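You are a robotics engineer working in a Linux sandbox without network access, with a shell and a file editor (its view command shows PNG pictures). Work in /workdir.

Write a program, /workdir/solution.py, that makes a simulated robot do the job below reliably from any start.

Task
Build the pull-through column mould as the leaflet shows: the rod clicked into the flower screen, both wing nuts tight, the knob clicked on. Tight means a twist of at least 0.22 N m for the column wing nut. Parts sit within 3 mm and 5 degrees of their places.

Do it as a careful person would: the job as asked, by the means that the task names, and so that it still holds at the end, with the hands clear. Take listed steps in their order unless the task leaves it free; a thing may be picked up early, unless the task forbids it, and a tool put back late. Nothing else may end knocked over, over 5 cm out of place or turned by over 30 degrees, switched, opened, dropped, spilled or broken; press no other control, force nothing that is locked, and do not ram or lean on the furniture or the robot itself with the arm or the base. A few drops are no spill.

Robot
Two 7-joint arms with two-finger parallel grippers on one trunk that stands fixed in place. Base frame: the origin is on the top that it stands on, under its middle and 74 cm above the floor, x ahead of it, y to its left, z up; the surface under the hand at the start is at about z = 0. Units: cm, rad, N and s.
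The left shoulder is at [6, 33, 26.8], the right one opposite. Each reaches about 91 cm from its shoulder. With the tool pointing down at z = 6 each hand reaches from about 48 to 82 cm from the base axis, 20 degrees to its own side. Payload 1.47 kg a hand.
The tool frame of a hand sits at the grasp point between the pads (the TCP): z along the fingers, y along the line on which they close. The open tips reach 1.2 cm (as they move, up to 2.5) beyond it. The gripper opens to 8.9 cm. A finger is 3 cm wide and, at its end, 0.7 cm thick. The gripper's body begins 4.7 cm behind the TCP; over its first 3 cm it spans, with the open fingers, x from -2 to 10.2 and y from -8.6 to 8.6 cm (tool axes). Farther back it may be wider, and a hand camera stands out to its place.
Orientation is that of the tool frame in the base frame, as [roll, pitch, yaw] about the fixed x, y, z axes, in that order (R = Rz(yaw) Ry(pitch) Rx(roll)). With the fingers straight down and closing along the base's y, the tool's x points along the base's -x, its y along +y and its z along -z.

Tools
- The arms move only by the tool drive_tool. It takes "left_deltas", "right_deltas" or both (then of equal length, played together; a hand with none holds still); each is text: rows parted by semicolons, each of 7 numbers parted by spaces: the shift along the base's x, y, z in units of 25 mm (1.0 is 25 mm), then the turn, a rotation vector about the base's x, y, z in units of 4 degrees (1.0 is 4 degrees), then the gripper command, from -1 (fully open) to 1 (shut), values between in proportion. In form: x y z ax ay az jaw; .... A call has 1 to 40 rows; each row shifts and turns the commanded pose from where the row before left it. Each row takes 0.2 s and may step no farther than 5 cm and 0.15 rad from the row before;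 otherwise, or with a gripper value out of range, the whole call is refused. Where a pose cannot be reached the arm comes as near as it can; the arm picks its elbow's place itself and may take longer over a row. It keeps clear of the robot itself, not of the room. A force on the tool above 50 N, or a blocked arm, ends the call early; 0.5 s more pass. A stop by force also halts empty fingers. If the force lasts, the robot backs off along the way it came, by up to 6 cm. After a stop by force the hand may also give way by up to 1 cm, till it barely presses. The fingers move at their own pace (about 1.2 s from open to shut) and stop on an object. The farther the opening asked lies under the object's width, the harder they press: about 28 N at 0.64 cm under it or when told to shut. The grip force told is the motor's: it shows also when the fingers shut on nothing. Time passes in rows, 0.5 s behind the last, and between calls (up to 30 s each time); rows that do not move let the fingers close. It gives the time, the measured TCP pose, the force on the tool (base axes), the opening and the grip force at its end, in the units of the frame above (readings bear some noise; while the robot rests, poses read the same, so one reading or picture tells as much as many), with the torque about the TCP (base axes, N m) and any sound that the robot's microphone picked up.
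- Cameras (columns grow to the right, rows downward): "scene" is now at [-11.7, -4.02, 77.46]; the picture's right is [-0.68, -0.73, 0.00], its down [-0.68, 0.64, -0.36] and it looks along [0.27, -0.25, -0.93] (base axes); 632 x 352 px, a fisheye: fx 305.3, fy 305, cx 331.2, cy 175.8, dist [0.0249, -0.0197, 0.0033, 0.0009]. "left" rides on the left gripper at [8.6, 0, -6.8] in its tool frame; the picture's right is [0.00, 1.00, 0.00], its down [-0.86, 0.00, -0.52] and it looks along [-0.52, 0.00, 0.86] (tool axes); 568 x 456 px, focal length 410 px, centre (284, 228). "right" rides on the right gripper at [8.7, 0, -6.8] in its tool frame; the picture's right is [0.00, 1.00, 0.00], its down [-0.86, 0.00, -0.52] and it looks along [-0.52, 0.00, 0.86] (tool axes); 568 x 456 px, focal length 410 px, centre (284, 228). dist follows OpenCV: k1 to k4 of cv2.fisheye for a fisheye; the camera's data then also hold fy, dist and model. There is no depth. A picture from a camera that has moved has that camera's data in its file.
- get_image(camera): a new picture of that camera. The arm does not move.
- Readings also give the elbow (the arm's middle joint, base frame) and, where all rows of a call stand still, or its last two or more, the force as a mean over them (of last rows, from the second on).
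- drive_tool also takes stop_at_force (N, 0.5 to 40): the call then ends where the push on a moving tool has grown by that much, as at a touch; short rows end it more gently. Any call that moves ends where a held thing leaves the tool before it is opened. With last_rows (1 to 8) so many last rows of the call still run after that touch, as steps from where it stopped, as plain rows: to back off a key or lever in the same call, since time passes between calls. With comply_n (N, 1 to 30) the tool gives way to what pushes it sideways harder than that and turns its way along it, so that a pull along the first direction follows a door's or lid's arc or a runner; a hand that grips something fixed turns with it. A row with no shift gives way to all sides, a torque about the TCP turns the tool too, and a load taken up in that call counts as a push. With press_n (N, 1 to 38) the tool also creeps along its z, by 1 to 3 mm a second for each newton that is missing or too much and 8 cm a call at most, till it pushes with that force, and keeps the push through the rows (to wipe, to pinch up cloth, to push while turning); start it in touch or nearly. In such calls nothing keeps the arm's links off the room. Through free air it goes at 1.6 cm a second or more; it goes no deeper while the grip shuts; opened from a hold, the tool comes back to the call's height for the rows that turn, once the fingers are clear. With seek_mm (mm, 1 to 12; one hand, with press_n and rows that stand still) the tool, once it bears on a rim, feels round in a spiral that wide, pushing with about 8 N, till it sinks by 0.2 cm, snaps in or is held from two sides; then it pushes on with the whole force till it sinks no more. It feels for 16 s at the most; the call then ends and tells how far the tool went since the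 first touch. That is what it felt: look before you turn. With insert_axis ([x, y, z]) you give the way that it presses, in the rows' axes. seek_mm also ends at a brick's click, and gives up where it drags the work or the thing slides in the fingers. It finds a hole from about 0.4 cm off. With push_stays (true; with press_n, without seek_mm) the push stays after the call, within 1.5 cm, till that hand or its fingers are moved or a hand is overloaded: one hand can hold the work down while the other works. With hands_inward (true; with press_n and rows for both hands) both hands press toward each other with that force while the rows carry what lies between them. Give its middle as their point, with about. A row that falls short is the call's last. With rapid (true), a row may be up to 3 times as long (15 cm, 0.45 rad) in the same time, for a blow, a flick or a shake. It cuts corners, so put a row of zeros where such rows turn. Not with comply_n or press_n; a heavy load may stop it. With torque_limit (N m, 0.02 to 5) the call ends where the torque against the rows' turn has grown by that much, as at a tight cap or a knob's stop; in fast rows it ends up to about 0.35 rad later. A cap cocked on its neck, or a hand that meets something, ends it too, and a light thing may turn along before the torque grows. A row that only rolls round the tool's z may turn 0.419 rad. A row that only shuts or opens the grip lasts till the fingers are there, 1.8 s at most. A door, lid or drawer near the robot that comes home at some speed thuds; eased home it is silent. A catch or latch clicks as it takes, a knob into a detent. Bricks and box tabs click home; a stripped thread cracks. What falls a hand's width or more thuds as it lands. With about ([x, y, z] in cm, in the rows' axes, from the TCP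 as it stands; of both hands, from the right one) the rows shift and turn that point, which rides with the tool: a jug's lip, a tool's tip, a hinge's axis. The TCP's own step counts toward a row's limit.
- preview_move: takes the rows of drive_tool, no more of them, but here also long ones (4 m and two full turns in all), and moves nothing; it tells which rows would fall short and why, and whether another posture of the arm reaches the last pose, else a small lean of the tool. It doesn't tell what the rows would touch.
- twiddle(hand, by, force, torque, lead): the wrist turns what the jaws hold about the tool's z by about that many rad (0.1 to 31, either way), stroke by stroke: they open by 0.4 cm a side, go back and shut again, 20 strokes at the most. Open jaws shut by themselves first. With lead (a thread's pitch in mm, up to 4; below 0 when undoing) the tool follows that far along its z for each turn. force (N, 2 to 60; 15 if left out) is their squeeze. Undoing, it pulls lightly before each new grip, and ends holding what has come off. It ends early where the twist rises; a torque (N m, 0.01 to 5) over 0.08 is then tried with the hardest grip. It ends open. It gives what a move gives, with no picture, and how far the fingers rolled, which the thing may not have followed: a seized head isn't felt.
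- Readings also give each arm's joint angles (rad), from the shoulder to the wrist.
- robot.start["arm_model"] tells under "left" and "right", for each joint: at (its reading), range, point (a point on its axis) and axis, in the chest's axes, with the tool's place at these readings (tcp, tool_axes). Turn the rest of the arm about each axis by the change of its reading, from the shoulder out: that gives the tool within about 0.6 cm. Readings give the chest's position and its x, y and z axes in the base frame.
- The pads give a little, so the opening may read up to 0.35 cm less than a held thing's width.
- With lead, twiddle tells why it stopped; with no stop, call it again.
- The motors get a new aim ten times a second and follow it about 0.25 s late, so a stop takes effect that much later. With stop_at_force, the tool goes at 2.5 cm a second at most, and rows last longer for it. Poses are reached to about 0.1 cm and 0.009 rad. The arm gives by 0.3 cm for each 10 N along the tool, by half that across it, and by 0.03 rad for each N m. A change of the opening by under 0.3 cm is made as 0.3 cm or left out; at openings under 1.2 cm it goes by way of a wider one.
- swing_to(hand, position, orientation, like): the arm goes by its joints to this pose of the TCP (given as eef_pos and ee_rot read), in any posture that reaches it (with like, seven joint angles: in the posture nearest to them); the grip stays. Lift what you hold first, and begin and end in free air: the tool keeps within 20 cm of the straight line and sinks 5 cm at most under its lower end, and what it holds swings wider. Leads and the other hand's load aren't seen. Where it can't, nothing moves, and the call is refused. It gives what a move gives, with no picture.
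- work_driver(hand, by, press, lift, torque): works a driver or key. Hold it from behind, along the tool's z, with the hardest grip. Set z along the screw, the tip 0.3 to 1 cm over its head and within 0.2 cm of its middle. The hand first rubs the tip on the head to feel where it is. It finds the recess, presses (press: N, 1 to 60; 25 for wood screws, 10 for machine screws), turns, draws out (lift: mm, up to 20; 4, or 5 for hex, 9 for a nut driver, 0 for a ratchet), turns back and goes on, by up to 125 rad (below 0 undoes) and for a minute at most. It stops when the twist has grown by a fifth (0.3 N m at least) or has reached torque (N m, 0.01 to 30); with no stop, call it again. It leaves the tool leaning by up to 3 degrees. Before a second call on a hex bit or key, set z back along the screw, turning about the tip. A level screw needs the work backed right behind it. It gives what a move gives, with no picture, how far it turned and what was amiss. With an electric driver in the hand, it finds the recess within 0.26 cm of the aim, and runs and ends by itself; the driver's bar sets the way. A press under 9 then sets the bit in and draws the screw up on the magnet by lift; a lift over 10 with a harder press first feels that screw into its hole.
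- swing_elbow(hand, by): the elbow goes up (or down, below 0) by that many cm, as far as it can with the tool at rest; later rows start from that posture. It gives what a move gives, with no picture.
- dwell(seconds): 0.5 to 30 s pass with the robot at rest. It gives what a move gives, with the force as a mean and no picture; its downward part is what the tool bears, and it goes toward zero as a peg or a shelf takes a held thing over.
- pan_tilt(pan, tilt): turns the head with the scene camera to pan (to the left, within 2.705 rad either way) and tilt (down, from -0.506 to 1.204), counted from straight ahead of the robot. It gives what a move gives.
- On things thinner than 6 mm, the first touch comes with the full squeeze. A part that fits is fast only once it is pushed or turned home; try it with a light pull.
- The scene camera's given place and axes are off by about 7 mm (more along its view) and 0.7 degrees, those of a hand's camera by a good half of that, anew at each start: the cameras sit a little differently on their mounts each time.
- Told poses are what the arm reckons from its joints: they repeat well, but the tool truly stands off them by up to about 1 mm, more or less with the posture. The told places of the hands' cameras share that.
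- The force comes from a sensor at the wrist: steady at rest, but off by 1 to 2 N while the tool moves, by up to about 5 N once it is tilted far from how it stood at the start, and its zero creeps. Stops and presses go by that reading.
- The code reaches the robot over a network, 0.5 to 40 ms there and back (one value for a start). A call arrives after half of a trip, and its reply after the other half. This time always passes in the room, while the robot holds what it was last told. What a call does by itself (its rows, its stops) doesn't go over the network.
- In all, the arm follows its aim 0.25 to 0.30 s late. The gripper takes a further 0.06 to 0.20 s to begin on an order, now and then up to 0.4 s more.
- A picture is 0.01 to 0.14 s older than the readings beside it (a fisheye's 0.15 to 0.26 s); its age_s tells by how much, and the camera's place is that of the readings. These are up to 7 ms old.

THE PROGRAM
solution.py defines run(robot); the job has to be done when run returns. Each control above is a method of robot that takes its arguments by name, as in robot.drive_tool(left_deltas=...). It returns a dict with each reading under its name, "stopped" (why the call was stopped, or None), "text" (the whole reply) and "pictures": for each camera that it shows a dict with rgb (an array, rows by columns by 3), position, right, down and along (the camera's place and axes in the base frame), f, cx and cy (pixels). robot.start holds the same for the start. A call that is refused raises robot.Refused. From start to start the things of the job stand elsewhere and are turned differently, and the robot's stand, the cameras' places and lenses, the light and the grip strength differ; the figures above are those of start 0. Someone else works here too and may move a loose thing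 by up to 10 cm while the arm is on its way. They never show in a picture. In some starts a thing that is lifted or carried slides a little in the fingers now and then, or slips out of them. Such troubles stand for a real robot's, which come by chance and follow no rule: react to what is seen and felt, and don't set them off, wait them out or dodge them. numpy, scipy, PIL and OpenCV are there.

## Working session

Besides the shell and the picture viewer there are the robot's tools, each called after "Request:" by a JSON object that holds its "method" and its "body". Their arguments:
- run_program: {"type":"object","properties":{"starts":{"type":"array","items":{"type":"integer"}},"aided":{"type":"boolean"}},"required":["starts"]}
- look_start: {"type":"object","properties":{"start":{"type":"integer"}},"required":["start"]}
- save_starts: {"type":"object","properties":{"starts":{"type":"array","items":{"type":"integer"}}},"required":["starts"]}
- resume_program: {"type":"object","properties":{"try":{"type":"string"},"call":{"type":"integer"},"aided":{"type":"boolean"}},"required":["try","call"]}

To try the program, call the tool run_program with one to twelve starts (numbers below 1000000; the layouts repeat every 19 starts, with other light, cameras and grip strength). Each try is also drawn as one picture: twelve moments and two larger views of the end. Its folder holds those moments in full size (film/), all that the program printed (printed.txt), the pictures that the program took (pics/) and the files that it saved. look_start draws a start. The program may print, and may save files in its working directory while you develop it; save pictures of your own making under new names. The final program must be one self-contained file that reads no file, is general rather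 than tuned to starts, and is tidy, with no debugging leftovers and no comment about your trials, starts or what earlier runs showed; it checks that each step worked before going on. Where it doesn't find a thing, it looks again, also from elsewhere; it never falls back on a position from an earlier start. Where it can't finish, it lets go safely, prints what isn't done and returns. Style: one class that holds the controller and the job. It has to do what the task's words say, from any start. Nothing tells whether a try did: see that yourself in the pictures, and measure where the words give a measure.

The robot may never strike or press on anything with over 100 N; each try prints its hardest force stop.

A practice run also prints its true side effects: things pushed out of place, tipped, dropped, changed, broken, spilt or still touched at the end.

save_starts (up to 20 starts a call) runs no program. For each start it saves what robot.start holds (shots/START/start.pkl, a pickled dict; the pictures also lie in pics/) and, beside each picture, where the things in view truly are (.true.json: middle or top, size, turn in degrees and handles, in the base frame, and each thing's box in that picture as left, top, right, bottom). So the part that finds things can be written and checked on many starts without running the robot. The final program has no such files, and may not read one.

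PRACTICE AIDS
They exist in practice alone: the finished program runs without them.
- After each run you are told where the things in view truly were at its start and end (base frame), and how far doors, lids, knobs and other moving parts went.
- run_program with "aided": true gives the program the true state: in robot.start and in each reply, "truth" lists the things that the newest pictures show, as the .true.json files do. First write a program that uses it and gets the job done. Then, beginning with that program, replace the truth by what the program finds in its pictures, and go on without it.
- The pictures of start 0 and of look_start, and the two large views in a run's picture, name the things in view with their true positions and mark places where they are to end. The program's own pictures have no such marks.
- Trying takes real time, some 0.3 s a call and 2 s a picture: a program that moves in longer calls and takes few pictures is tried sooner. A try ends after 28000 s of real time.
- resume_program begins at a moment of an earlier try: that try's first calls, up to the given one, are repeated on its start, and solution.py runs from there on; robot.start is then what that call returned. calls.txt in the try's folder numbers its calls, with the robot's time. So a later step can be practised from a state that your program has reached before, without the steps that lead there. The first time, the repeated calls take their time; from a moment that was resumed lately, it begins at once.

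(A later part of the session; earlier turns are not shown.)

```bash
cd /workdir && cat src/b_shapes.py src/b_sight.py
```

```text
def lathe(*profile, x=0.0):
    """The corners of a round, upright body whose profile lists radius and height."""
    return [(x + r * np.cos(a), r * np.sin(a), z) for r, z in profile for a in np.radians(range(0, 360, 12))]


def prism(outline, *heights):
    return [(x, y, z) for x, y in outline for z in heights]


def shape(bodies, holes, spacing, clear=False):
    """What a camera can see of convex bodies and round holes: points on edges, with the faces beside them."""
    hulls = [ConvexHull(corners) for corners in bodies]
    edges = []
    for hull in hulls:
        for face, corner in product(range(hull.nsimplex), range(3)):
            other = hull.neighbors[face, corner]
            normals = hull.equations[[face, other], :3]
            if face < other and normals[0] @ normals[1] < 0.9999:
                edges.append((*hull.points[np.delete(hull.simplices[face], corner)], normals, normals[0] @ normals[1] < 0.6))
    for rim in map(np.array, holes):
        edges += [(a, b, [(0, 0, 1)] * 2, True) for a, b in zip(rim, np.roll(rim, 1, 0))]
    samples, offset = [], spacing / 2
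    for a, b, normals, sharp in edges:
        length = np.linalg.norm(b - a)
        samples += [(a + unit(b - a) * s, unit(b - a), normals, sharp)
                    for s in np.arange(offset, length, max(spacing, length / 30))]
        offset = (offset + 0.618 * spacing) % spacing
    points, tangents, normals, sharp = map(np.array, zip(*samples))
    return SimpleNamespace(points=points, tangents=tangents, normals=normals, sharp=sharp, clear=clear,
                           bodies=[hull.points for hull in hulls],
                           walls=[] if clear else [np.unique(hull.equations.round(4), axis=0) for hull in hulls])


def build_shapes():
    plate = [(np.sign(np.cos(a)) * 7.0 + np.cos(a), np.sign(np.sin(a)) * 4.0 + np.sin(a))
             for a in np.radians([q + a for q in range(0, 360, 90) for a in np.linspace(1, 89, 5)])]
    posts = [lathe(*profile, x=x) for x in (-POST_SPACING, POST_SPACING)
             for profile in ([(0.29, 1.4), (0.29, 16.6), (0.1, POST_TOP)], [(0.55, 13.3), (0.55, 13.7)])]
    wing = [(0.7, 0.2), (1.62, 0.68), (1.86, 1.5), (1.7, 2.0), (1.2, 2.0), (0.7, 1.2)]
    wings = [[(side * x, y, z) for x, z, y in prism(wing, -0.21, 0.21)] for side in (-1, 1)]
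    return {
        "base": shape([prism(plate, 0.3, 1.22), lathe((3.62, 1.2), (3.62, 1.85))] + posts, [lathe((3.33, 1.85))], 0.3),
        "plug": shape([lathe((3.1, 0), (3.1, 0.33)), lathe((2.47, 0.3), (2.47, 1.08), (2.28, 1.68))], [], 0.15),
        "screen": shape([lathe((2.4, 0), (2.4, 0.37)), lathe((0.8, 0.35), (0.8, 2.2))], [lathe((0.56, 2.2))], 0.12),
        # The rod's polished sides mirror their surroundings, so its flat top counts several times.
        "rod": shape([lathe((0.23, 0), (0.39, 0.3), (0.39, 16.68), (0.23, 17.0))], [lathe((0.23, 17.0))] * 6, 0.1),
        "rest": shape([lathe((2.4, 0), (2.4, 0.38)), lathe((1.1, 0.35), (1.1, 3.5))], [], 0.2),
        "tube": shape([lathe((2.9, 0), (2.9, 12.0))], [lathe((2.48, 12.0)), lathe((2.5, 0))], 0.3, clear=True),
        "bar": shape([prism(product((-7.4, 7.4), (-1.1, 1.1)), 0, 1.2)],
                     [lathe((0.5 if x else 0.62, 1.2), x=x) for x in (-POST_SPACING, 0, POST_SPACING)], 0.2),
        "nut": shape([lathe((0.8, 0), (0.8, 1.2))] + wings, [lathe((0.33, 1.2))], 0.1),
        "knob": shape([lathe((1.22, 0), (1.22, 1.4)), lathe((1.22, 1.38), (1.34, 1.94), (1.17, 2.5), (0.83, 2.8))], [], 0.08),
        "finger": shape([prism(product((-1.6, 1.6), (0, 0.8)), -4.0, 0.1), prism(product((-1.6, 1.6), (0, 1.5)), -4.0, -1.1),
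                         prism(product((-1.7, 1.7), (0.2, 3.3)), -7.0, -3.6)], [], 3.0),
    }


SHAPES = build_shapes()


def camera_pose(picture):
    axes = Rotation.from_matrix(np.c_[picture["right"], picture["down"], picture["along"]]).as_matrix()
    return frame(picture["position"], axes)


def nudge(change):
    """The pose that six numbers stand for: a shift, then a rotation vector in degrees."""
    return frame(change[:3], rotation(np.radians(change[3:])))


def picture_features(rgb):
    """Tones (log brightness, warmth and magenta) and edges (the squared slope, as a complex number)."""
    soft = cv2.GaussianBlur(rgb.astype(np.float32), (0, 0), 0.8)
    mixer = np.float32([(1 / 3, 1 / 3, 1 / 3), (1, 0, -1), (0.5, -1, 0.5)]).T
    mixed = soft @ mixer
    level = cv2.GaussianBlur(mixed[..., 0], (0, 0), 6.0) + 20.0
    slope = (cv2.Sobel(mixed, -1, 1, 0) + 1j * cv2.Sobel(mixed, -1, 0, 1)) / (8 * level[..., None])
    return np.log(soft + 8.0) @ mixer, (slope ** 2).sum(-1)


def project(view, points):
    """Where points (base frame) show in a view, as column + row * 1j."""
    x, y, z = np.moveaxis(carry(inverse(view.told @ view.mount), points), -1, 0)
    return view.centre + view.focal * (x + 1j * y) / np.maximum(z, 1e-3)


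def inside(view, pixels, margin=2):
    rows, columns = view.edges.shape
    return (np.minimum(pixels.real, columns - 1 - pixels.real) > margin) & (np.minimum(pixels.imag, rows - 1 - pixels.imag) > margin)


def lookup(image, pixels):
    rows = np.clip(pixels.imag + 0.5, 0, image.shape[0] - 1).astype(int)
    return image[rows, np.clip(pixels.real + 0.5, 0, image.shape[1] - 1).astype(int)]


def shows(view, pixels):
    """Which pixels lie in a view and clear of the fingers."""
    return inside(view, pixels) & ~lookup(view.blind, pixels)


def hidden(points, eye, covers):
    """Which points the covers (pairs of kind and pose) hide from the eye."""
    result = np.zeros(len(points), bool)
    for kind, pose in covers:
        local = carry(inverse(pose), points)
        sight = carry(inverse(pose), eye) - local
        for walls in SHAPES[kind].walls:
            rate = sight @ walls[:, :3].T + 1e-9
            crossing = -(local @ walls[:, :3].T + walls[:, 3] + 0.02) / rate
            result |= np.where(rate < 0, crossing, 0).max(1, initial=0) < np.where(rate > 0, crossing, 1).min(1, initial=1)
    return result


def outline(view, kind, pose, covers=()):
    """The edge points of a thing that show in a view, with their pixels and the direction across each edge."""
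    model, eye = SHAPES[kind], (view.told @ view.mount)[:3, 3]
    facing = np.einsum("nfi,ni->nf", model.normals, carry(inverse(pose), eye) - model.points) > 0
    shown = (facing[:, 0] != facing[:, 1]) | (model.sharp & (facing[:, 0] | model.clear))
    points = carry(pose, model.points[shown])
    pixels = project(view, points)
    along = project(view, points + 0.01 * model.tangents[shown] @ pose[:3, :3].T) - pixels
    shown = inside(view, pixels) & ~hidden(points, eye, [(kind, pose), *covers])
    return points[shown], pixels[shown], 1j * np.exp(1j * np.angle(along[shown]))


def pixel_rates(view, points, pivot):
    """How the pixels of points move with each of the six numbers of a nudge about the pivot."""
    local = carry(inverse(pivot), points)
    return 100 * np.stack([project(view, carry(pivot @ nudge(0.01 * e), local)) - project(view, points) for e in np.eye(6)], 1)


def edge_directions(view, blur):
    """The edges of a view with the strong ones cut down to size one, spread over blur pixels."""
    even = view.edges / (np.abs(view.edges) + FAINT_EDGE ** 2)
    return cv2.GaussianBlur(even.real, (0, 0), blur) + 1j * cv2.GaussianBlur(even.imag, (0, 0), blur)


def match(views, kind, pose, reach, covers=(), pivot=np.eye(4)):
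    """Tries nudges of a pose, up to reach either way, and gives the pose whose edges show best."""
    reach = np.array(reach, float)
    count = (25, 25, 13, 7, 5, 3)[np.count_nonzero(reach) - 1]
    for _ in range(5):
        tries = np.array(list(product(*[np.linspace(-r, r, count) if r else [0.0] for r in reach])))
        scores, finest = -1e-3 * np.abs(tries).sum(1), np.inf
        for view in views:
            points, pixels, across = outline(view, kind, pose, [*view.covers, *covers])
            if len(points) > 5:
                few = slice(None, None, len(points) // 200 + 1)
                rates = pixel_rates(view, points[few], pose @ pivot)
                step = np.max(np.abs(rates).mean(0) * reach) * 2 / (count - 1)
                seen = lookup(edge_directions(view, max(0.7, 0.4 * step)), pixels[few] + tries @ rates.T)
                scores += (seen / across[few] ** 2).real.mean(1) * len(points)
                finest = min(finest, step)
        pose = pose @ pivot @ nudge(tries[scores.argmax()]) @ inverse(pivot)
        reach *= min(0.6, 4 / (count - 1))
        if finest < 2.0:
            break
    return pose


def edge_offsets(view, kind, pose, covers):
    """For each edge point of a thing: the direction across, how far the picture's edge lies off, how clear it is."""
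    points, pixels, across = outline(view, kind, pose, covers)
    steps = np.linspace(-3.5, 3.5, 15)
    line = pixels[:, None] + steps * across[:, None]
    seen = ndimage.map_coordinates(view.edges, [line.imag, line.real], order=1) / across[:, None] ** 2
    strength = np.sqrt(np.maximum(seen.real - np.abs(seen.imag), 0))
    before, at, after = strength[:, :-2], strength[:, 1:-1], strength[:, 2:]
    peaks = (at >= before) & (at > after)
    offsets = steps[1:-1] + peaks * 0.25 * (before - after) / (before - 2 * at + after - 1e-9)
    clarity = peaks * at ** 2 / (at ** 2 + FAINT_EDGE ** 2)
    best = np.arange(len(points)), (clarity * np.exp(-(offsets / 3) ** 2)).argmax(1)
    return points, across, offsets[best], clarity[best]


def solve(rates, offsets, clarity, spread, so_far=0.0):
    """The change that best explains the offsets, with outliers discounted and the whole change held to its spread."""
    change, rates = np.zeros(len(spread)), rates * spread
    for tolerance in (2.0, 1.5, 1.0, 0.7, 0.7):
        weights = 0.1 * clarity / (1 + ((offsets - rates @ change) / tolerance) ** 2) ** 2
        change = np.linalg.solve(rates.T * weights @ rates + np.eye(len(spread)),
                                 rates.T @ (weights * offsets) - so_far / np.maximum(spread, 1e-9))
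    return change * spread


def refine(views, kind, pose, spread, covers=(), pivot=np.eye(4)):
    """Fits a pose to the edges close by; also gives the share of the thing's edges that were found."""
    total = np.zeros(6)
    for _ in range(4):
        rows = []
        for view in views:
            points, across, offsets, clarity = edge_offsets(view, kind, pose, [*view.covers, *covers])
            rows.append(np.c_[(pixel_rates(view, points, pose @ pivot) / across[:, None]).real, offsets, clarity])
        rows = np.vstack(rows)
        change = solve(rows[:, :6], rows[:, 6], rows[:, 7], np.array(spread, float), total)
        pose, total = pose @ pivot @ nudge(change) @ inverse(pivot), total + change
    return pose, np.sum(rows[:, 7] * (np.abs(rows[:, 6]) < 1.5)) / (len(rows) + 10)


def best_fit(views, kind, guess, reaches, spread, covers=(), pivot=np.eye(4)):
    """The pose and edge share from the best of several searches; a later, wider one has to do clearly better."""
    best = None
    for reach in reaches:
        fit = refine(views, kind, match(views, kind, guess, reach, covers, pivot), spread, covers, pivot)
        if best is None or fit[1] > best[1] + 0.05:
            best = fit
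    return best


def silhouette(view, things):
    """The pixels that things (pairs of kind and pose) take up in a view."""
    mask = np.zeros(view.edges.shape, np.uint8)
    for kind, pose in things:
        for body in SHAPES[kind].bodies:
            pixels = project(view, carry(pose, body))
            cv2.fillConvexPoly(mask, cv2.convexHull(np.c_[pixels.real, pixels.imag].clip(-2e4, 2e4).round().astype(np.int32)), 1)
    return mask > 0


def morph(mask, operation, radius):
    disc = cv2.getStructuringElement(cv2.MORPH_ELLIPSE, (2 * int(radius) + 1,) * 2)
    return cv2.morphologyEx(np.uint8(mask), operation, disc) > 0


def make_view(picture, mount, tool, opening):
    """A hand camera's picture made ready for measuring; mount leads from its told pose to its true one."""
    tones, edges = picture_features(picture["rgb"])
    fingers = [("finger", tool @ frame((0, side * opening / 2, tip_reach(opening)), about_z(90 - 90 * side)))
               for side in (1, -1)]
    view = SimpleNamespace(told=camera_pose(picture), mount=mount, focal=picture["f"], tones=tones, edges=edges,
                           centre=complex(picture["cx"] - 0.5, picture["cy"] - 0.5), covers=fingers)
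    view.blind = morph(silhouette(view, fingers), cv2.MORPH_DILATE, 4)
    return view


def wood_tone(views):
    """The tone of the table, which fills most of what the views show of the work area."""
    tones = []
    for view in views:
        pixels = project(view, TABLE[70:200:4, 90:390:4])
        tones.append(lookup(view.tones, pixels)[shows(view, pixels)])
    return np.median(np.vstack(tones), 0)


def balance(view, wood):
    """Counts a view's tones from that of the wood, and marks the pixels of the bare table."""
    view.tones = view.tones - wood
    wooden = morph((np.abs(view.tones) < (0.7, 0.15, 0.1)).all(-1), cv2.MORPH_OPEN, 5)
    patches = cv2.connectedComponents(np.uint8(wooden))[1]
    view.bare = wooden & (np.bincount(patches.ravel()) > 8000)[patches]


def coloured(view, kind):
    """The pixels that have the colour of a kind of thing."""
    return ((view.tones > LOOKS[kind].low) & (view.tones < LOOKS[kind].high)).all(-1) & ~view.bare


def colour_contrast(view, kind, pose):
    """How much more of a thing than of its surroundings has its colour."""
    body = silhouette(view, [(kind, pose)])
    rim = (cv2.dilate(np.uint8(body), np.ones((21, 21))) > 0) & ~body
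    colour = coloured(view, kind)
    return sum(sign * colour[area & ~view.blind].sum() / ((area & ~view.blind).sum() + 20)
               for sign, area in ((1, body), (-1, rim)))


def table_map(views, masks, height):
    """For each cell of the table, the share of the views that see it in which its pixel is in the mask."""
    votes, seen = 0.0, 1e-6
    for view, mask in zip(views, masks):
        pixels = project(view, TABLE + (0, 0, height))
        shown = shows(view, pixels)
        votes, seen = votes + (shown & lookup(mask, pixels)), seen + shown
    return np.float32(votes / seen)


def footprint(balls):
    """The cells of the table that lie under balls."""
    cells = np.zeros(TABLE.shape[:2], np.uint8)
    for row, column, _, radius in np.round((balls - (*TABLE[0, 0], -0.5)) / CELL).astype(int).tolist():
        cv2.circle(cells, (column, row), radius, 1, -1)
    return cells > 0


def candidates(views, kind, taken, count):
    """Poses at which a patch on the table has the colour and the size of a kind of thing, best first."""
    share = table_map(views, [coloured(view, kind) for view in views], LOOKS[kind].level)
    yaws = range(0, 180, 10) if LOOKS[kind].turn else (0,)
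    fits = []
    for yaw in yaws:
        patch = np.zeros((95, 95), np.uint8)
        for body in SHAPES[kind].bodies:
            corners = (body @ about_z(yaw).T)[:, 1::-1] / CELL + 47
            cv2.fillConvexPoly(patch, cv2.convexHull(corners.round().astype(np.int32)), 1)
        rim = cv2.dilate(patch, np.ones((11, 11))) - cv2.dilate(patch, np.ones((3, 3)))
        fits.append(cv2.filter2D(share, -1, patch / patch.sum() - rim / rim.sum()))
    best, poses = np.max(fits, 0) * ~taken, []
    while len(poses) < count and best.max() > 0.15:
        cell = np.unravel_index(best.argmax(), best.shape)
        poses.append(upright(*TABLE[cell], yaws[np.argmax([fit[cell] for fit in fits])]))
        best *= np.linalg.norm(TABLE - TABLE[cell], axis=-1) > 3.0
    return poses
```

```bash
cd /workdir && cat src/c_motion.py src/d_vision.py
```

```text
class MouldBuilder:
    """Finds the parts with the hand cameras and puts them together, checking every step."""

    def __init__(self, robot):
        self.robot = robot
        self.reading = robot.start
        chest = np.array(robot.start["chest position"])
        self.shoulder = {h: chest + robot.start["arm_model"][h]["point"][0] for h in HANDS}
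        self.aim = {h: self.tool(h) for h in HANDS}
        self.opening = {h: FULL_OPENING for h in HANDS}
        self.hand = HANDS[0]      # the one at work; the other is parked
        self.columns = np.array([(x, y, z, 6.3) for x, y, _ in (chest, *self.shoulder.values()) for z in range(0, 30, 4)])
        self.mount = {h: np.eye(4) for h in HANDS}    # where a camera truly sits, seen from its told pose
        self.calibrated = []
        self.wood = {}            # per hand: the tone of the table in its camera
        self.bare = np.zeros(TABLE.shape[:2], bool)
        self.off_table = ~self.bare
        self.poses = {}           # of the things on the table and in the mould
        self.fitted = []          # names of the parts in the mould
        self.leaflets = self.clutter = np.zeros((0, 4))
        self.load = None          # what the hand holds: name, and pose in the tool frame
        self.sounds = ""

    # ------------------------------------------------------------------ readings

    def tool(self, hand=None):
        hand = hand or self.hand
        axes = Rotation.from_euler("xyz", self.reading[hand + "_ee_rot"]).as_matrix()
        return frame(self.reading[hand + "_eef_pos"], axes)

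    def sense(self, what):
        return np.array(self.reading[f"{self.hand}_{what}"], float)

    def note(self, reading):
        self.reading = reading
        self.sounds += str(reading.get("heard", ""))

    def clicked(self):
        return "snap" in self.sounds or "click" in self.sounds

    # ------------------------------------------------------------------ moving

    def rows(self, hand, steps):
        """Rows for steps, which are poses or openings, with the aim and opening that they end on."""
        aim, opening, rows = self.aim[hand], self.opening[hand], []
        for step in steps:
            shift = turn = np.zeros(3)
            if np.ndim(step):
                shift, turn = np.round(step[:3, 3] - aim[:3, 3], 2), np.round(turn_between(aim, step), 3)
                aim = frame(aim[:3, 3] + shift, rotation(turn) @ aim[:3, :3])
            else:
                opening = step
            numbers = [*shift / 2.5, *np.degrees(turn) / 4, 1 - 2 * opening / FULL_OPENING]
            rows.append(" ".join(f"{number:.5f}" for number in numbers))
        return {hand + "_deltas": "; ".join(rows)}, aim, opening

    def drive(self, steps, **options):
        """Takes the working hand through the steps; False where it was stopped on the way."""
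        hand = self.hand
        for first in range(0, len(steps), 40):
            rows, self.aim[hand], self.opening[hand] = self.rows(hand, steps[first:first + 40])
            self.note(self.robot.drive_tool(**rows, **options))
            if self.reading["stopped"]:
                self.aim[hand] = self.tool()
            self.check_load()
            if self.reading["stopped"]:
                return False
        return True

    def check_load(self):
        if self.load and self.sense("width") < PARTS[kind_of(self.load.name)].width - 0.55:
            lost, self.load = self.load, None
            self.poses[lost.name] = upright(*(self.tool() @ lost.pose)[:2, 3])
            raise RuntimeError(f"the {lost.name} slipped out of the fingers")

    def move(self, goal, step=3.0, **options):
        return self.drive(ramp(self.aim[self.hand], goal, step), **options)

    def rise(self, height, step=2.0):
        return self.move(shifted(self.aim[self.hand], z=height), step)

    def grip(self, opening):
        self.drive([opening])

    def rest(self, rows=3):
        """Stands still, which gives a steady force reading."""
        self.drive([self.aim[self.hand]] * rows)

    def miss(self, goal):
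        """How far the tool, in free air, is from goal. An aim that it has not reached is given up."""
        tool = self.tool()
        miss = max(np.linalg.norm(tool[:3, 3] - goal[:3, 3]), 12 * np.linalg.norm(turn_between(tool, goal)))
        if miss > 0.5:
            self.aim[self.hand] = tool
        return miss

    def settle(self, goal, point=(0.0, 0.0, 2.0), slack=0.04):
        """Moves to goal and takes up the joints' play, till point (tool frame) is where it should be."""
        self.move(goal, 1.0)
        for _ in range(4):
            miss = carry(goal, point) - carry(self.tool(), point)
            turn = turn_between(self.tool(), goal)
            if np.linalg.norm(miss[:2]) < slack and abs(miss[2]) < 0.1 and np.linalg.norm(turn) < 0.012:
                break
            if np.linalg.norm(turn) < 0.012:
                self.move(shifted(goal, *0.7 * miss))
            else:
                self.move(goal @ inverse(self.tool()) @ goal)
            self.aim[self.hand] = goal

    def wrist(self, hand, pose):
        """Where the wrist is with the tool at pose, and the roll that this asks of the last joint."""
        along = pose[:3, 2]
        flange = pose[:3, 3] - 24.7 * along
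        outward = (flange - self.shoulder[hand]) * (1, 1, 0)
        outward = unit(outward - along * (outward @ along))
        return flange - 7.6 * outward, -bearing(outward @ pose[:3, :2])

    def within_span(self, hand, pose):
        """The pose, drawn towards the shoulder where the arm is too short for it."""
        arm = self.wrist(hand, pose)[0] - self.shoulder[hand]
        longest = np.sqrt(max(WRIST_SPAN[1] ** 2 - arm[2] ** 2, 1.0))
        return shifted(pose, *unit(arm[:2]) * min(0.0, longest - np.linalg.norm(arm[:2])))

    def bodies(self, without=()):
        """Balls for the things of the job, apart from the load."""
        balls = [np.zeros((0, 4))]
        for name, pose in self.poses.items():
            if name not in without and not (self.load and self.load.name == name):
                body = body_balls(kind_of(name))
                balls.append(np.c_[carry(pose, body[:, :3]), body[:, 3]])
        return np.vstack(balls)

    def obstacles(self, without=()):
        """Balls for everything that the hand has to keep off."""
        return np.vstack([self.leaflets, self.clutter, self.bodies(without)])

    def strain(self, hand, pose, opening, balls):
        """How awkward a pose is for a hand; infinite where it is out of reach or in collision."""
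        wrist, roll = self.wrist(hand, pose)
        span = np.linalg.norm(wrist - self.shoulder[hand])
        if not WRIST_SPAN[0] < span < WRIST_SPAN[1] or abs(roll) > MAX_ROLL:
            return np.inf
        gap = min(clearance(pose, opening, balls), clearance(pose, opening, self.columns),
                  np.min(np.linalg.norm(balls[:, :3] - wrist, axis=1) - balls[:, 3], initial=20.0) - 6.5)
        if gap < 0.25:
            return np.inf
        return 4.0 * max(0.0, 2.0 - gap) ** 2 + (roll / 120) ** 4 + 0.5 * max(0.0, span - 58, 16 - span)

    def arc(self, hand, start, goal, height):
        """Poses at one height from over start to over goal, round the shoulder, with the wrist in range."""
        def polar(pose):
            arm = pose[:2, 3] - self.shoulder[hand][:2]
            tilt = np.cross((0, 0, -1), pose[:3, 2])
            tilt = unit(tilt) * np.arctan2(np.linalg.norm(tilt), -pose[2, 2])
            heading = bearing(-rotation(-tilt) @ pose[:3, 0])
            roll = self.wrist(hand, pose)[1]
            heading = bearing(arm) + 180 - roll + wrap(heading - bearing(arm) - 180 + roll)
            return np.r_[np.linalg.norm(arm), bearing(arm), heading, about_z(-heading) @ tilt]

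        a, b = polar(start), polar(goal)
        change = np.abs(b - a)
        count = int(max(change[0] / 3, np.radians(change[1]) * max(a[0], b[0]) / 3, change[2] / 15)) + 2
        poses = []
        for radius, angle, heading, *tilt in np.linspace(a, b, count):
            position = (*self.shoulder[hand][:2] + radius * about_z(angle)[:2, 0], height)
            poses.append(self.within_span(hand, frame(position, about_z(heading) @ rotation(tilt) @ TOOL_DOWN)))
        return poses

    def route(self, hand, start, goal, opening, load=None):
        """Corners of a way from start up, across at a height that clears everything, and down to goal."""
        balls = self.obstacles([load.name] if load else [])
        body = body_balls(kind_of(load.name)) if load else None

        def clear(pose):
            if load:
                gaps = np.linalg.norm(carry(pose @ load.pose, body[:, :3])[:, None] - balls[:, :3], axis=-1)
                if np.min(gaps - body[:, 3:] - balls[:, 3], initial=9.0) < 3.5:
                    return False
            return clearance(pose, opening, balls) > 2.5

        height = max(start[2, 3], goal[2, 3], 23.0)
        across = self.arc(hand, start, goal, height)
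        while height < 44 and not all(clear(pose) for pose in across):
            height += 1.5
            across = self.arc(hand, start, goal, height)

        def column(pose):
            return [self.within_span(hand, p) for p in ramp(pose, shifted(pose, z=height - pose[2, 3]), 5.0)]

        return column(start) + across[1:-1] + column(goal)[::-1] + [goal]

    def travel(self, goal, slack=0.5):
        """Takes the working hand to goal over everything that stands on the table."""
        start = self.aim[self.hand]
        corners = [start] + self.route(self.hand, start, goal, float(self.sense("width")), self.load)
        steps = [pose for a, b in zip(corners, corners[1:]) for pose in ramp(a, b, 4.0, 0.14)]
        if not self.drive(steps) or self.miss(goal) > slack:
            raise RuntimeError(f"the {self.hand} hand did not get to {np.round(goal[:3, 3], 1)}")

    def in_reach(self, corners):
        """Asks the robot whether the working hand can follow these poses."""
        stride = -(-len(corners) // 39)
        rows = self.rows(self.hand, corners[:-1:stride] + corners[-1:])[0]
        return "fall short" not in self.robot.preview_move(**rows)["text"]

    def swing(self, goal, radius, height=38.0):
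        """Swings the working arm, elbow up and in short arcs, to a bearing from its shoulder."""
        hand = self.hand
        start = bearing(self.tool()[:3, 3] - self.shoulder[hand])
        for angle in np.linspace(start, goal, int(abs(goal - start) / 70) + 2)[1:]:
            position = (*self.shoulder[hand][:2] + radius * about_z(angle)[:2, 0], height)
            orientation = Rotation.from_matrix(tool_axes(angle + 180)).as_euler("xyz")
            first_joint = np.radians(angle) * self.robot.start["arm_model"][hand]["axis"][0][2]
            self.note(self.robot.swing_to(hand=hand, position=list(map(float, position)), orientation=orientation.tolist(),
                                          like=[float(first_joint), 0.0, 0.0, 1.7, 0.0, 1.5, 0.0]))
            self.aim[hand] = self.tool()

    def climb(self, height=38.0):
        start = self.aim[self.hand]
        if start[2, 3] < height:
            self.drive([self.within_span(self.hand, pose)
                        for pose in ramp(start, shifted(start, z=height - start[2, 3]))])

    def park(self):
        self.climb()
        self.swing(PARK_BEARING[self.hand], 52.0)

    def use(self, hand):
        """Makes hand the working one and parks the other."""
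        if hand != self.hand:
            self.park()
            self.hand = hand
            self.swing(-0.2 * PARK_BEARING[hand], 38.0)
            if "base" in self.poses and hand not in self.calibrated:
                self.calibrate()


    # ------------------------------------------------------------------ seeing

    def look(self):
        """A view from the working hand's camera, taken at rest."""
        self.rest(1)
        picture = self.robot.get_image(camera=self.hand)["pictures"][self.hand]
        view = make_view(picture, self.mount[self.hand], self.tool(), float(self.sense("width")))
        if self.hand in self.wood:
            balance(view, self.wood[self.hand])
        return view

    def look_down(self, place):
        """A view of the table from high above a place, or from as near to there as the arm gets."""
        shoulder = self.shoulder[self.hand][:2]
        arm = place - shoulder
        position = (*shoulder + unit(arm) * max(np.linalg.norm(arm), 24.0), 42.5)
        self.travel(self.within_span(self.hand, frame(position, tool_axes(bearing(arm) + 180, -22))), slack=np.inf)
        return self.look()

    def circle(self, place):
        """Close views of a place from four sides."""
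        hand, views = self.hand, []
        self.grip(FULL_OPENING)
        arm = place - self.shoulder[hand][:2]
        place = self.shoulder[hand][:2] + unit(arm) * max(np.linalg.norm(arm), 20.0)
        for roll, height in ((-135, 24), (-45, 31), (45, 24), (135, 31)):
            pose = frame((*place, height), tool_axes(bearing(arm) + 180 + roll))
            while clearance(self.within_span(hand, pose), FULL_OPENING, self.obstacles()) < 2.5:
                pose = shifted(pose, z=1.0)
            self.travel(self.within_span(hand, pose), slack=np.inf)
            views.append(self.look())
        return views

    def fit_mount(self, views, base):
        """Fits the camera's true place on the hand, and the base, to views of the base from all sides."""
        mount, covers, marks = self.mount[self.hand], self.others("base"), []
        for view in views:
            seen = best_fit([view], "base", base, [(2, 2, 0, 0, 0, 5)], (0.5, 0.5, 0.5, 1, 1, 1), covers)[0]
            points, across, offsets, clarity = edge_offsets(view, "base", seen, view.covers + covers)
            marks.append((view, carry(inverse(seen), points), project(view, points) + offsets * across, across,
                          clarity * (np.abs(offsets) < 1.5)))
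        total, spread = np.zeros(12), np.array([0.4] * 6 + [2, 2, 0, 0, 0, 5])
        for scale in (32, 16, 8, 4, 3, 3, 3, 3):
            rows = []
            for view, local, pixels, across, clarity in marks:
                points = carry(base, local)
                moves = np.c_[-pixel_rates(view, points, view.told @ mount), pixel_rates(view, points, base),
                              pixels - project(view, points)]
                rows.append(np.c_[(moves / across[:, None]).real / scale, clarity * scale ** 2])
            rows = np.vstack(rows)
            change = solve(rows[:, :12], rows[:, 12], rows[:, 13], spread, total)
            mount[:], base, total = mount @ nudge(change[:6]), base @ nudge(change[6:]), total + change
        return base

    def calibrate(self):
        """Circles over the base to learn how the working hand's camera sits on its mount."""
        hand, views = self.hand, self.circle(self.poses["base"][:2, 3])
        self.wood.setdefault(hand, wood_tone(views))
        for done in range(6):
            self.put("base", self.fit_mount(views, self.poses["base"]))
            share = refine(views, "base", self.poses["base"], np.zeros(6), self.others("base"))[1]
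            self.trace("calibrate", "base", share, self.poses["base"])
            if done and share > 0.5:
                self.calibrated.append(hand)
                return
        self.mount[hand][:] = np.eye(4)
        raise RuntimeError(f"the {hand} camera does not make out the base")

    def chart(self, views):
        """Maps the bare table, and the wide areas where there is none: the floor and the standing leaflets."""
        self.bare |= table_map(views, [view.bare for view in views], 0.0) > 0
        wide = cv2.morphologyEx(np.uint8(~self.bare), cv2.MORPH_OPEN, np.ones((57, 57)))
        self.off_table = (wide > 0) | (TABLE[..., 0] < -2.5) | footprint(self.columns)
        ahead = cv2.erode(wide, np.ones((1, 9))) * (TABLE[..., 0] > 35)
        balls = []
        for column in range(0, TABLE.shape[1], 6):
            if ahead[:, column].any() and np.mean(wide[56:164, column]) < 0.5:
                x, y, _ = TABLE[ahead[:, column].argmax() - 2, column]
                balls += [(x + LEAFLET_FOOT + side * max(0.0, LEAFLET_FOOT * (1 - z / LEAFLET_TOP) - 2.15), y, z, 2.2)
                          for z in range(0, 25, 3) for side in (-1, 1)]
        self.leaflets = np.reshape(balls, (-1, 4))

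    def find(self, name, views):
        """Looks for a thing all over the table that the views show; False where it is not there."""
        kind = kind_of(name)
        taken = self.off_table | footprint(self.bodies([name, "rod"]))
        reach = np.array((3.0 if kind == "bar" else 1.5, 1.5, 0, 0, 0, LOOKS[kind].turn))
        reach[:2] *= 0.5 if kind == "nut" else 1.0
        play = np.array((1, 1, 0, 0, 0, 0)) * (0.3 if self.hand in self.calibrated else 1.5)
        found = []
        for guess in candidates(views, kind, taken, 8):
            showing = [view for view in views if shows(view, project(view, guess[:3, 3]))]
            if showing:
                pose = best_fit(showing, kind, guess, [reach], np.minimum(reach, 5) / 3)[0]
                edges = np.mean([best_fit([view], kind, pose, [play], play)[1] for view in showing])
                found.append((edges * np.mean([colour_contrast(view, kind, pose) for view in showing]), pose))
        score, pose = max(found, key=lambda option: option[0], default=(0.0, None))
        self.trace("find", name, score, pose)
        if score > LOOKS[kind].afar:
            self.put(name, pose)
        return score > LOOKS[kind].afar

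    def search(self, name):
        """Finds a thing from above: round where it was last, then all over the table from new places."""
        near = [self.poses[name][:2, 3]] if name in self.poses else []
        for place in near + [np.add(place, (3, -4)) for place in SURVEY]:
            across = about_z(bearing(place - self.shoulder[self.hand][:2]))[:2, 1]
            views = [self.look_down(place + 7.0 * side * across) for side in (-1, 1)]
            self.chart(views)
            if self.find(name, views):
                return
        raise RuntimeError(f"the {name} is nowhere to be seen")

    def survey(self):
        """Looks the table over for the parts, and for whatever else the hands have to keep off."""
        views = [self.look_down(np.array(place)) for place in SURVEY]
        self.wood[self.hand] = wood_tone(views)
        for view in views:
            balance(view, self.wood[self.hand])
        self.chart(views)
        if not self.find("base", views):
            self.search("base")
        self.calibrate()
        self.bare[:] = False
        self.chart(views)
        for name in ("plug", "screen", "knob", "bar", "rest", "tube", "first nut", "second nut"):
            if not self.find(name, views):
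                self.search(name)
        self.poses["rod"] = shifted(self.poses["rest"], z=PARTS["rod"].foot)
        strange = [~view.bare & ~morph(silhouette(view, self.others()), cv2.MORPH_DILATE, 6) for view in views]
        cells = (table_map(views, strange, 1.5) > 0.6) & ~morph(self.off_table, cv2.MORPH_DILATE, 2.0 / CELL)
        cells = morph(morph(cells, cv2.MORPH_OPEN, 1), cv2.MORPH_DILATE, 2)
        self.clutter = np.reshape([(x, y, 1.5, 0.9) for x, y, _ in TABLE[::4, ::4][cells[::4, ::4]]], (-1, 4))

    def others(self, name=None):
        """Kind and pose of every known thing but one."""
        poses = {**self.poses, **({self.load.name: self.tool() @ self.load.pose} if self.load else {})}
        return [(kind_of(other), pose) for other, pose in poses.items() if other != name]

    def put(self, name, pose):
        """Notes where a thing is; what stands on it goes along."""
        if name in self.poses:
            if pose[:2, 0] @ self.poses[name][:2, 0] < 0 and pose[2, 2] > 0.999:
                pose = spun(pose, 180)
            in_rest = name == "rest" and "rod" in self.poses and apart(self.poses["rod"], self.poses["rest"]) < 0.5
            for rider in self.fitted if name == "base" else ["rod"] * int(in_rest):
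                self.poses[rider] = pose @ inverse(self.poses[name]) @ self.poses[rider]
        self.poses[name] = pose

    def check(self, name, view):
        """Measures a thing afresh close to its known pose; False where it is not there."""
        kind = kind_of(name)
        wide = np.array((1.0, 1.0, 0, 0, 0, LOOKS[kind].turn / 2))
        pose, share = best_fit([view], kind, self.poses[name], [0.35 * wide, wide], np.minimum(wide, 9) / 3,
                               self.others(name))
        self.trace("check", name, share, pose)
        if share > LOOKS[kind].close:
            self.put(name, pose)
        return share > LOOKS[kind].close

    def locate(self, name):
        """Measures a thing where it stood, else searches for it; False where the hand had to leave for that."""
        if name == "rod" and apart(self.poses["rod"], self.poses["rest"]) < 0.5:
            name = "rest"
        if self.check(name, self.look()):
            return True
        self.search(name)
        return False

    def locate_load(self):
        """Measures how the load sits in the fingers, where it may have slid or turned; gives the view."""
        view = self.look()
        name = self.load.name
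        kind, pose = kind_of(name), self.tool() @ self.load.pose
        pinch = carry(self.tool(), (0, 0, tip_reach(PARTS[kind].width) - 0.8))
        pivot = inverse(pose) @ frame(pinch, about_z(bearing(-self.tool()[:3, 0])))
        play, turn = float(kind != "rod"), 20.0 * (kind == "nut")
        reaches = [(0, 0, 0.4, 0, 3 * play, turn), (0, 0, 1.2, 0, 8 * play, turn), (0, 0, 3.0, 0, 3 * play, 0)]
        spread = (0.08 * play, 0.05, 0.3, 0.5, 1.5 * play, LOOKS[kind].turn / 20)
        pose, share = best_fit([view], kind, pose, reaches, spread, pivot=pivot)
        self.trace("held", name, share, pose)
        if share > 0.7 * LOOKS[kind].close:
            self.load.pose = inverse(self.tool()) @ pose
        return view
```

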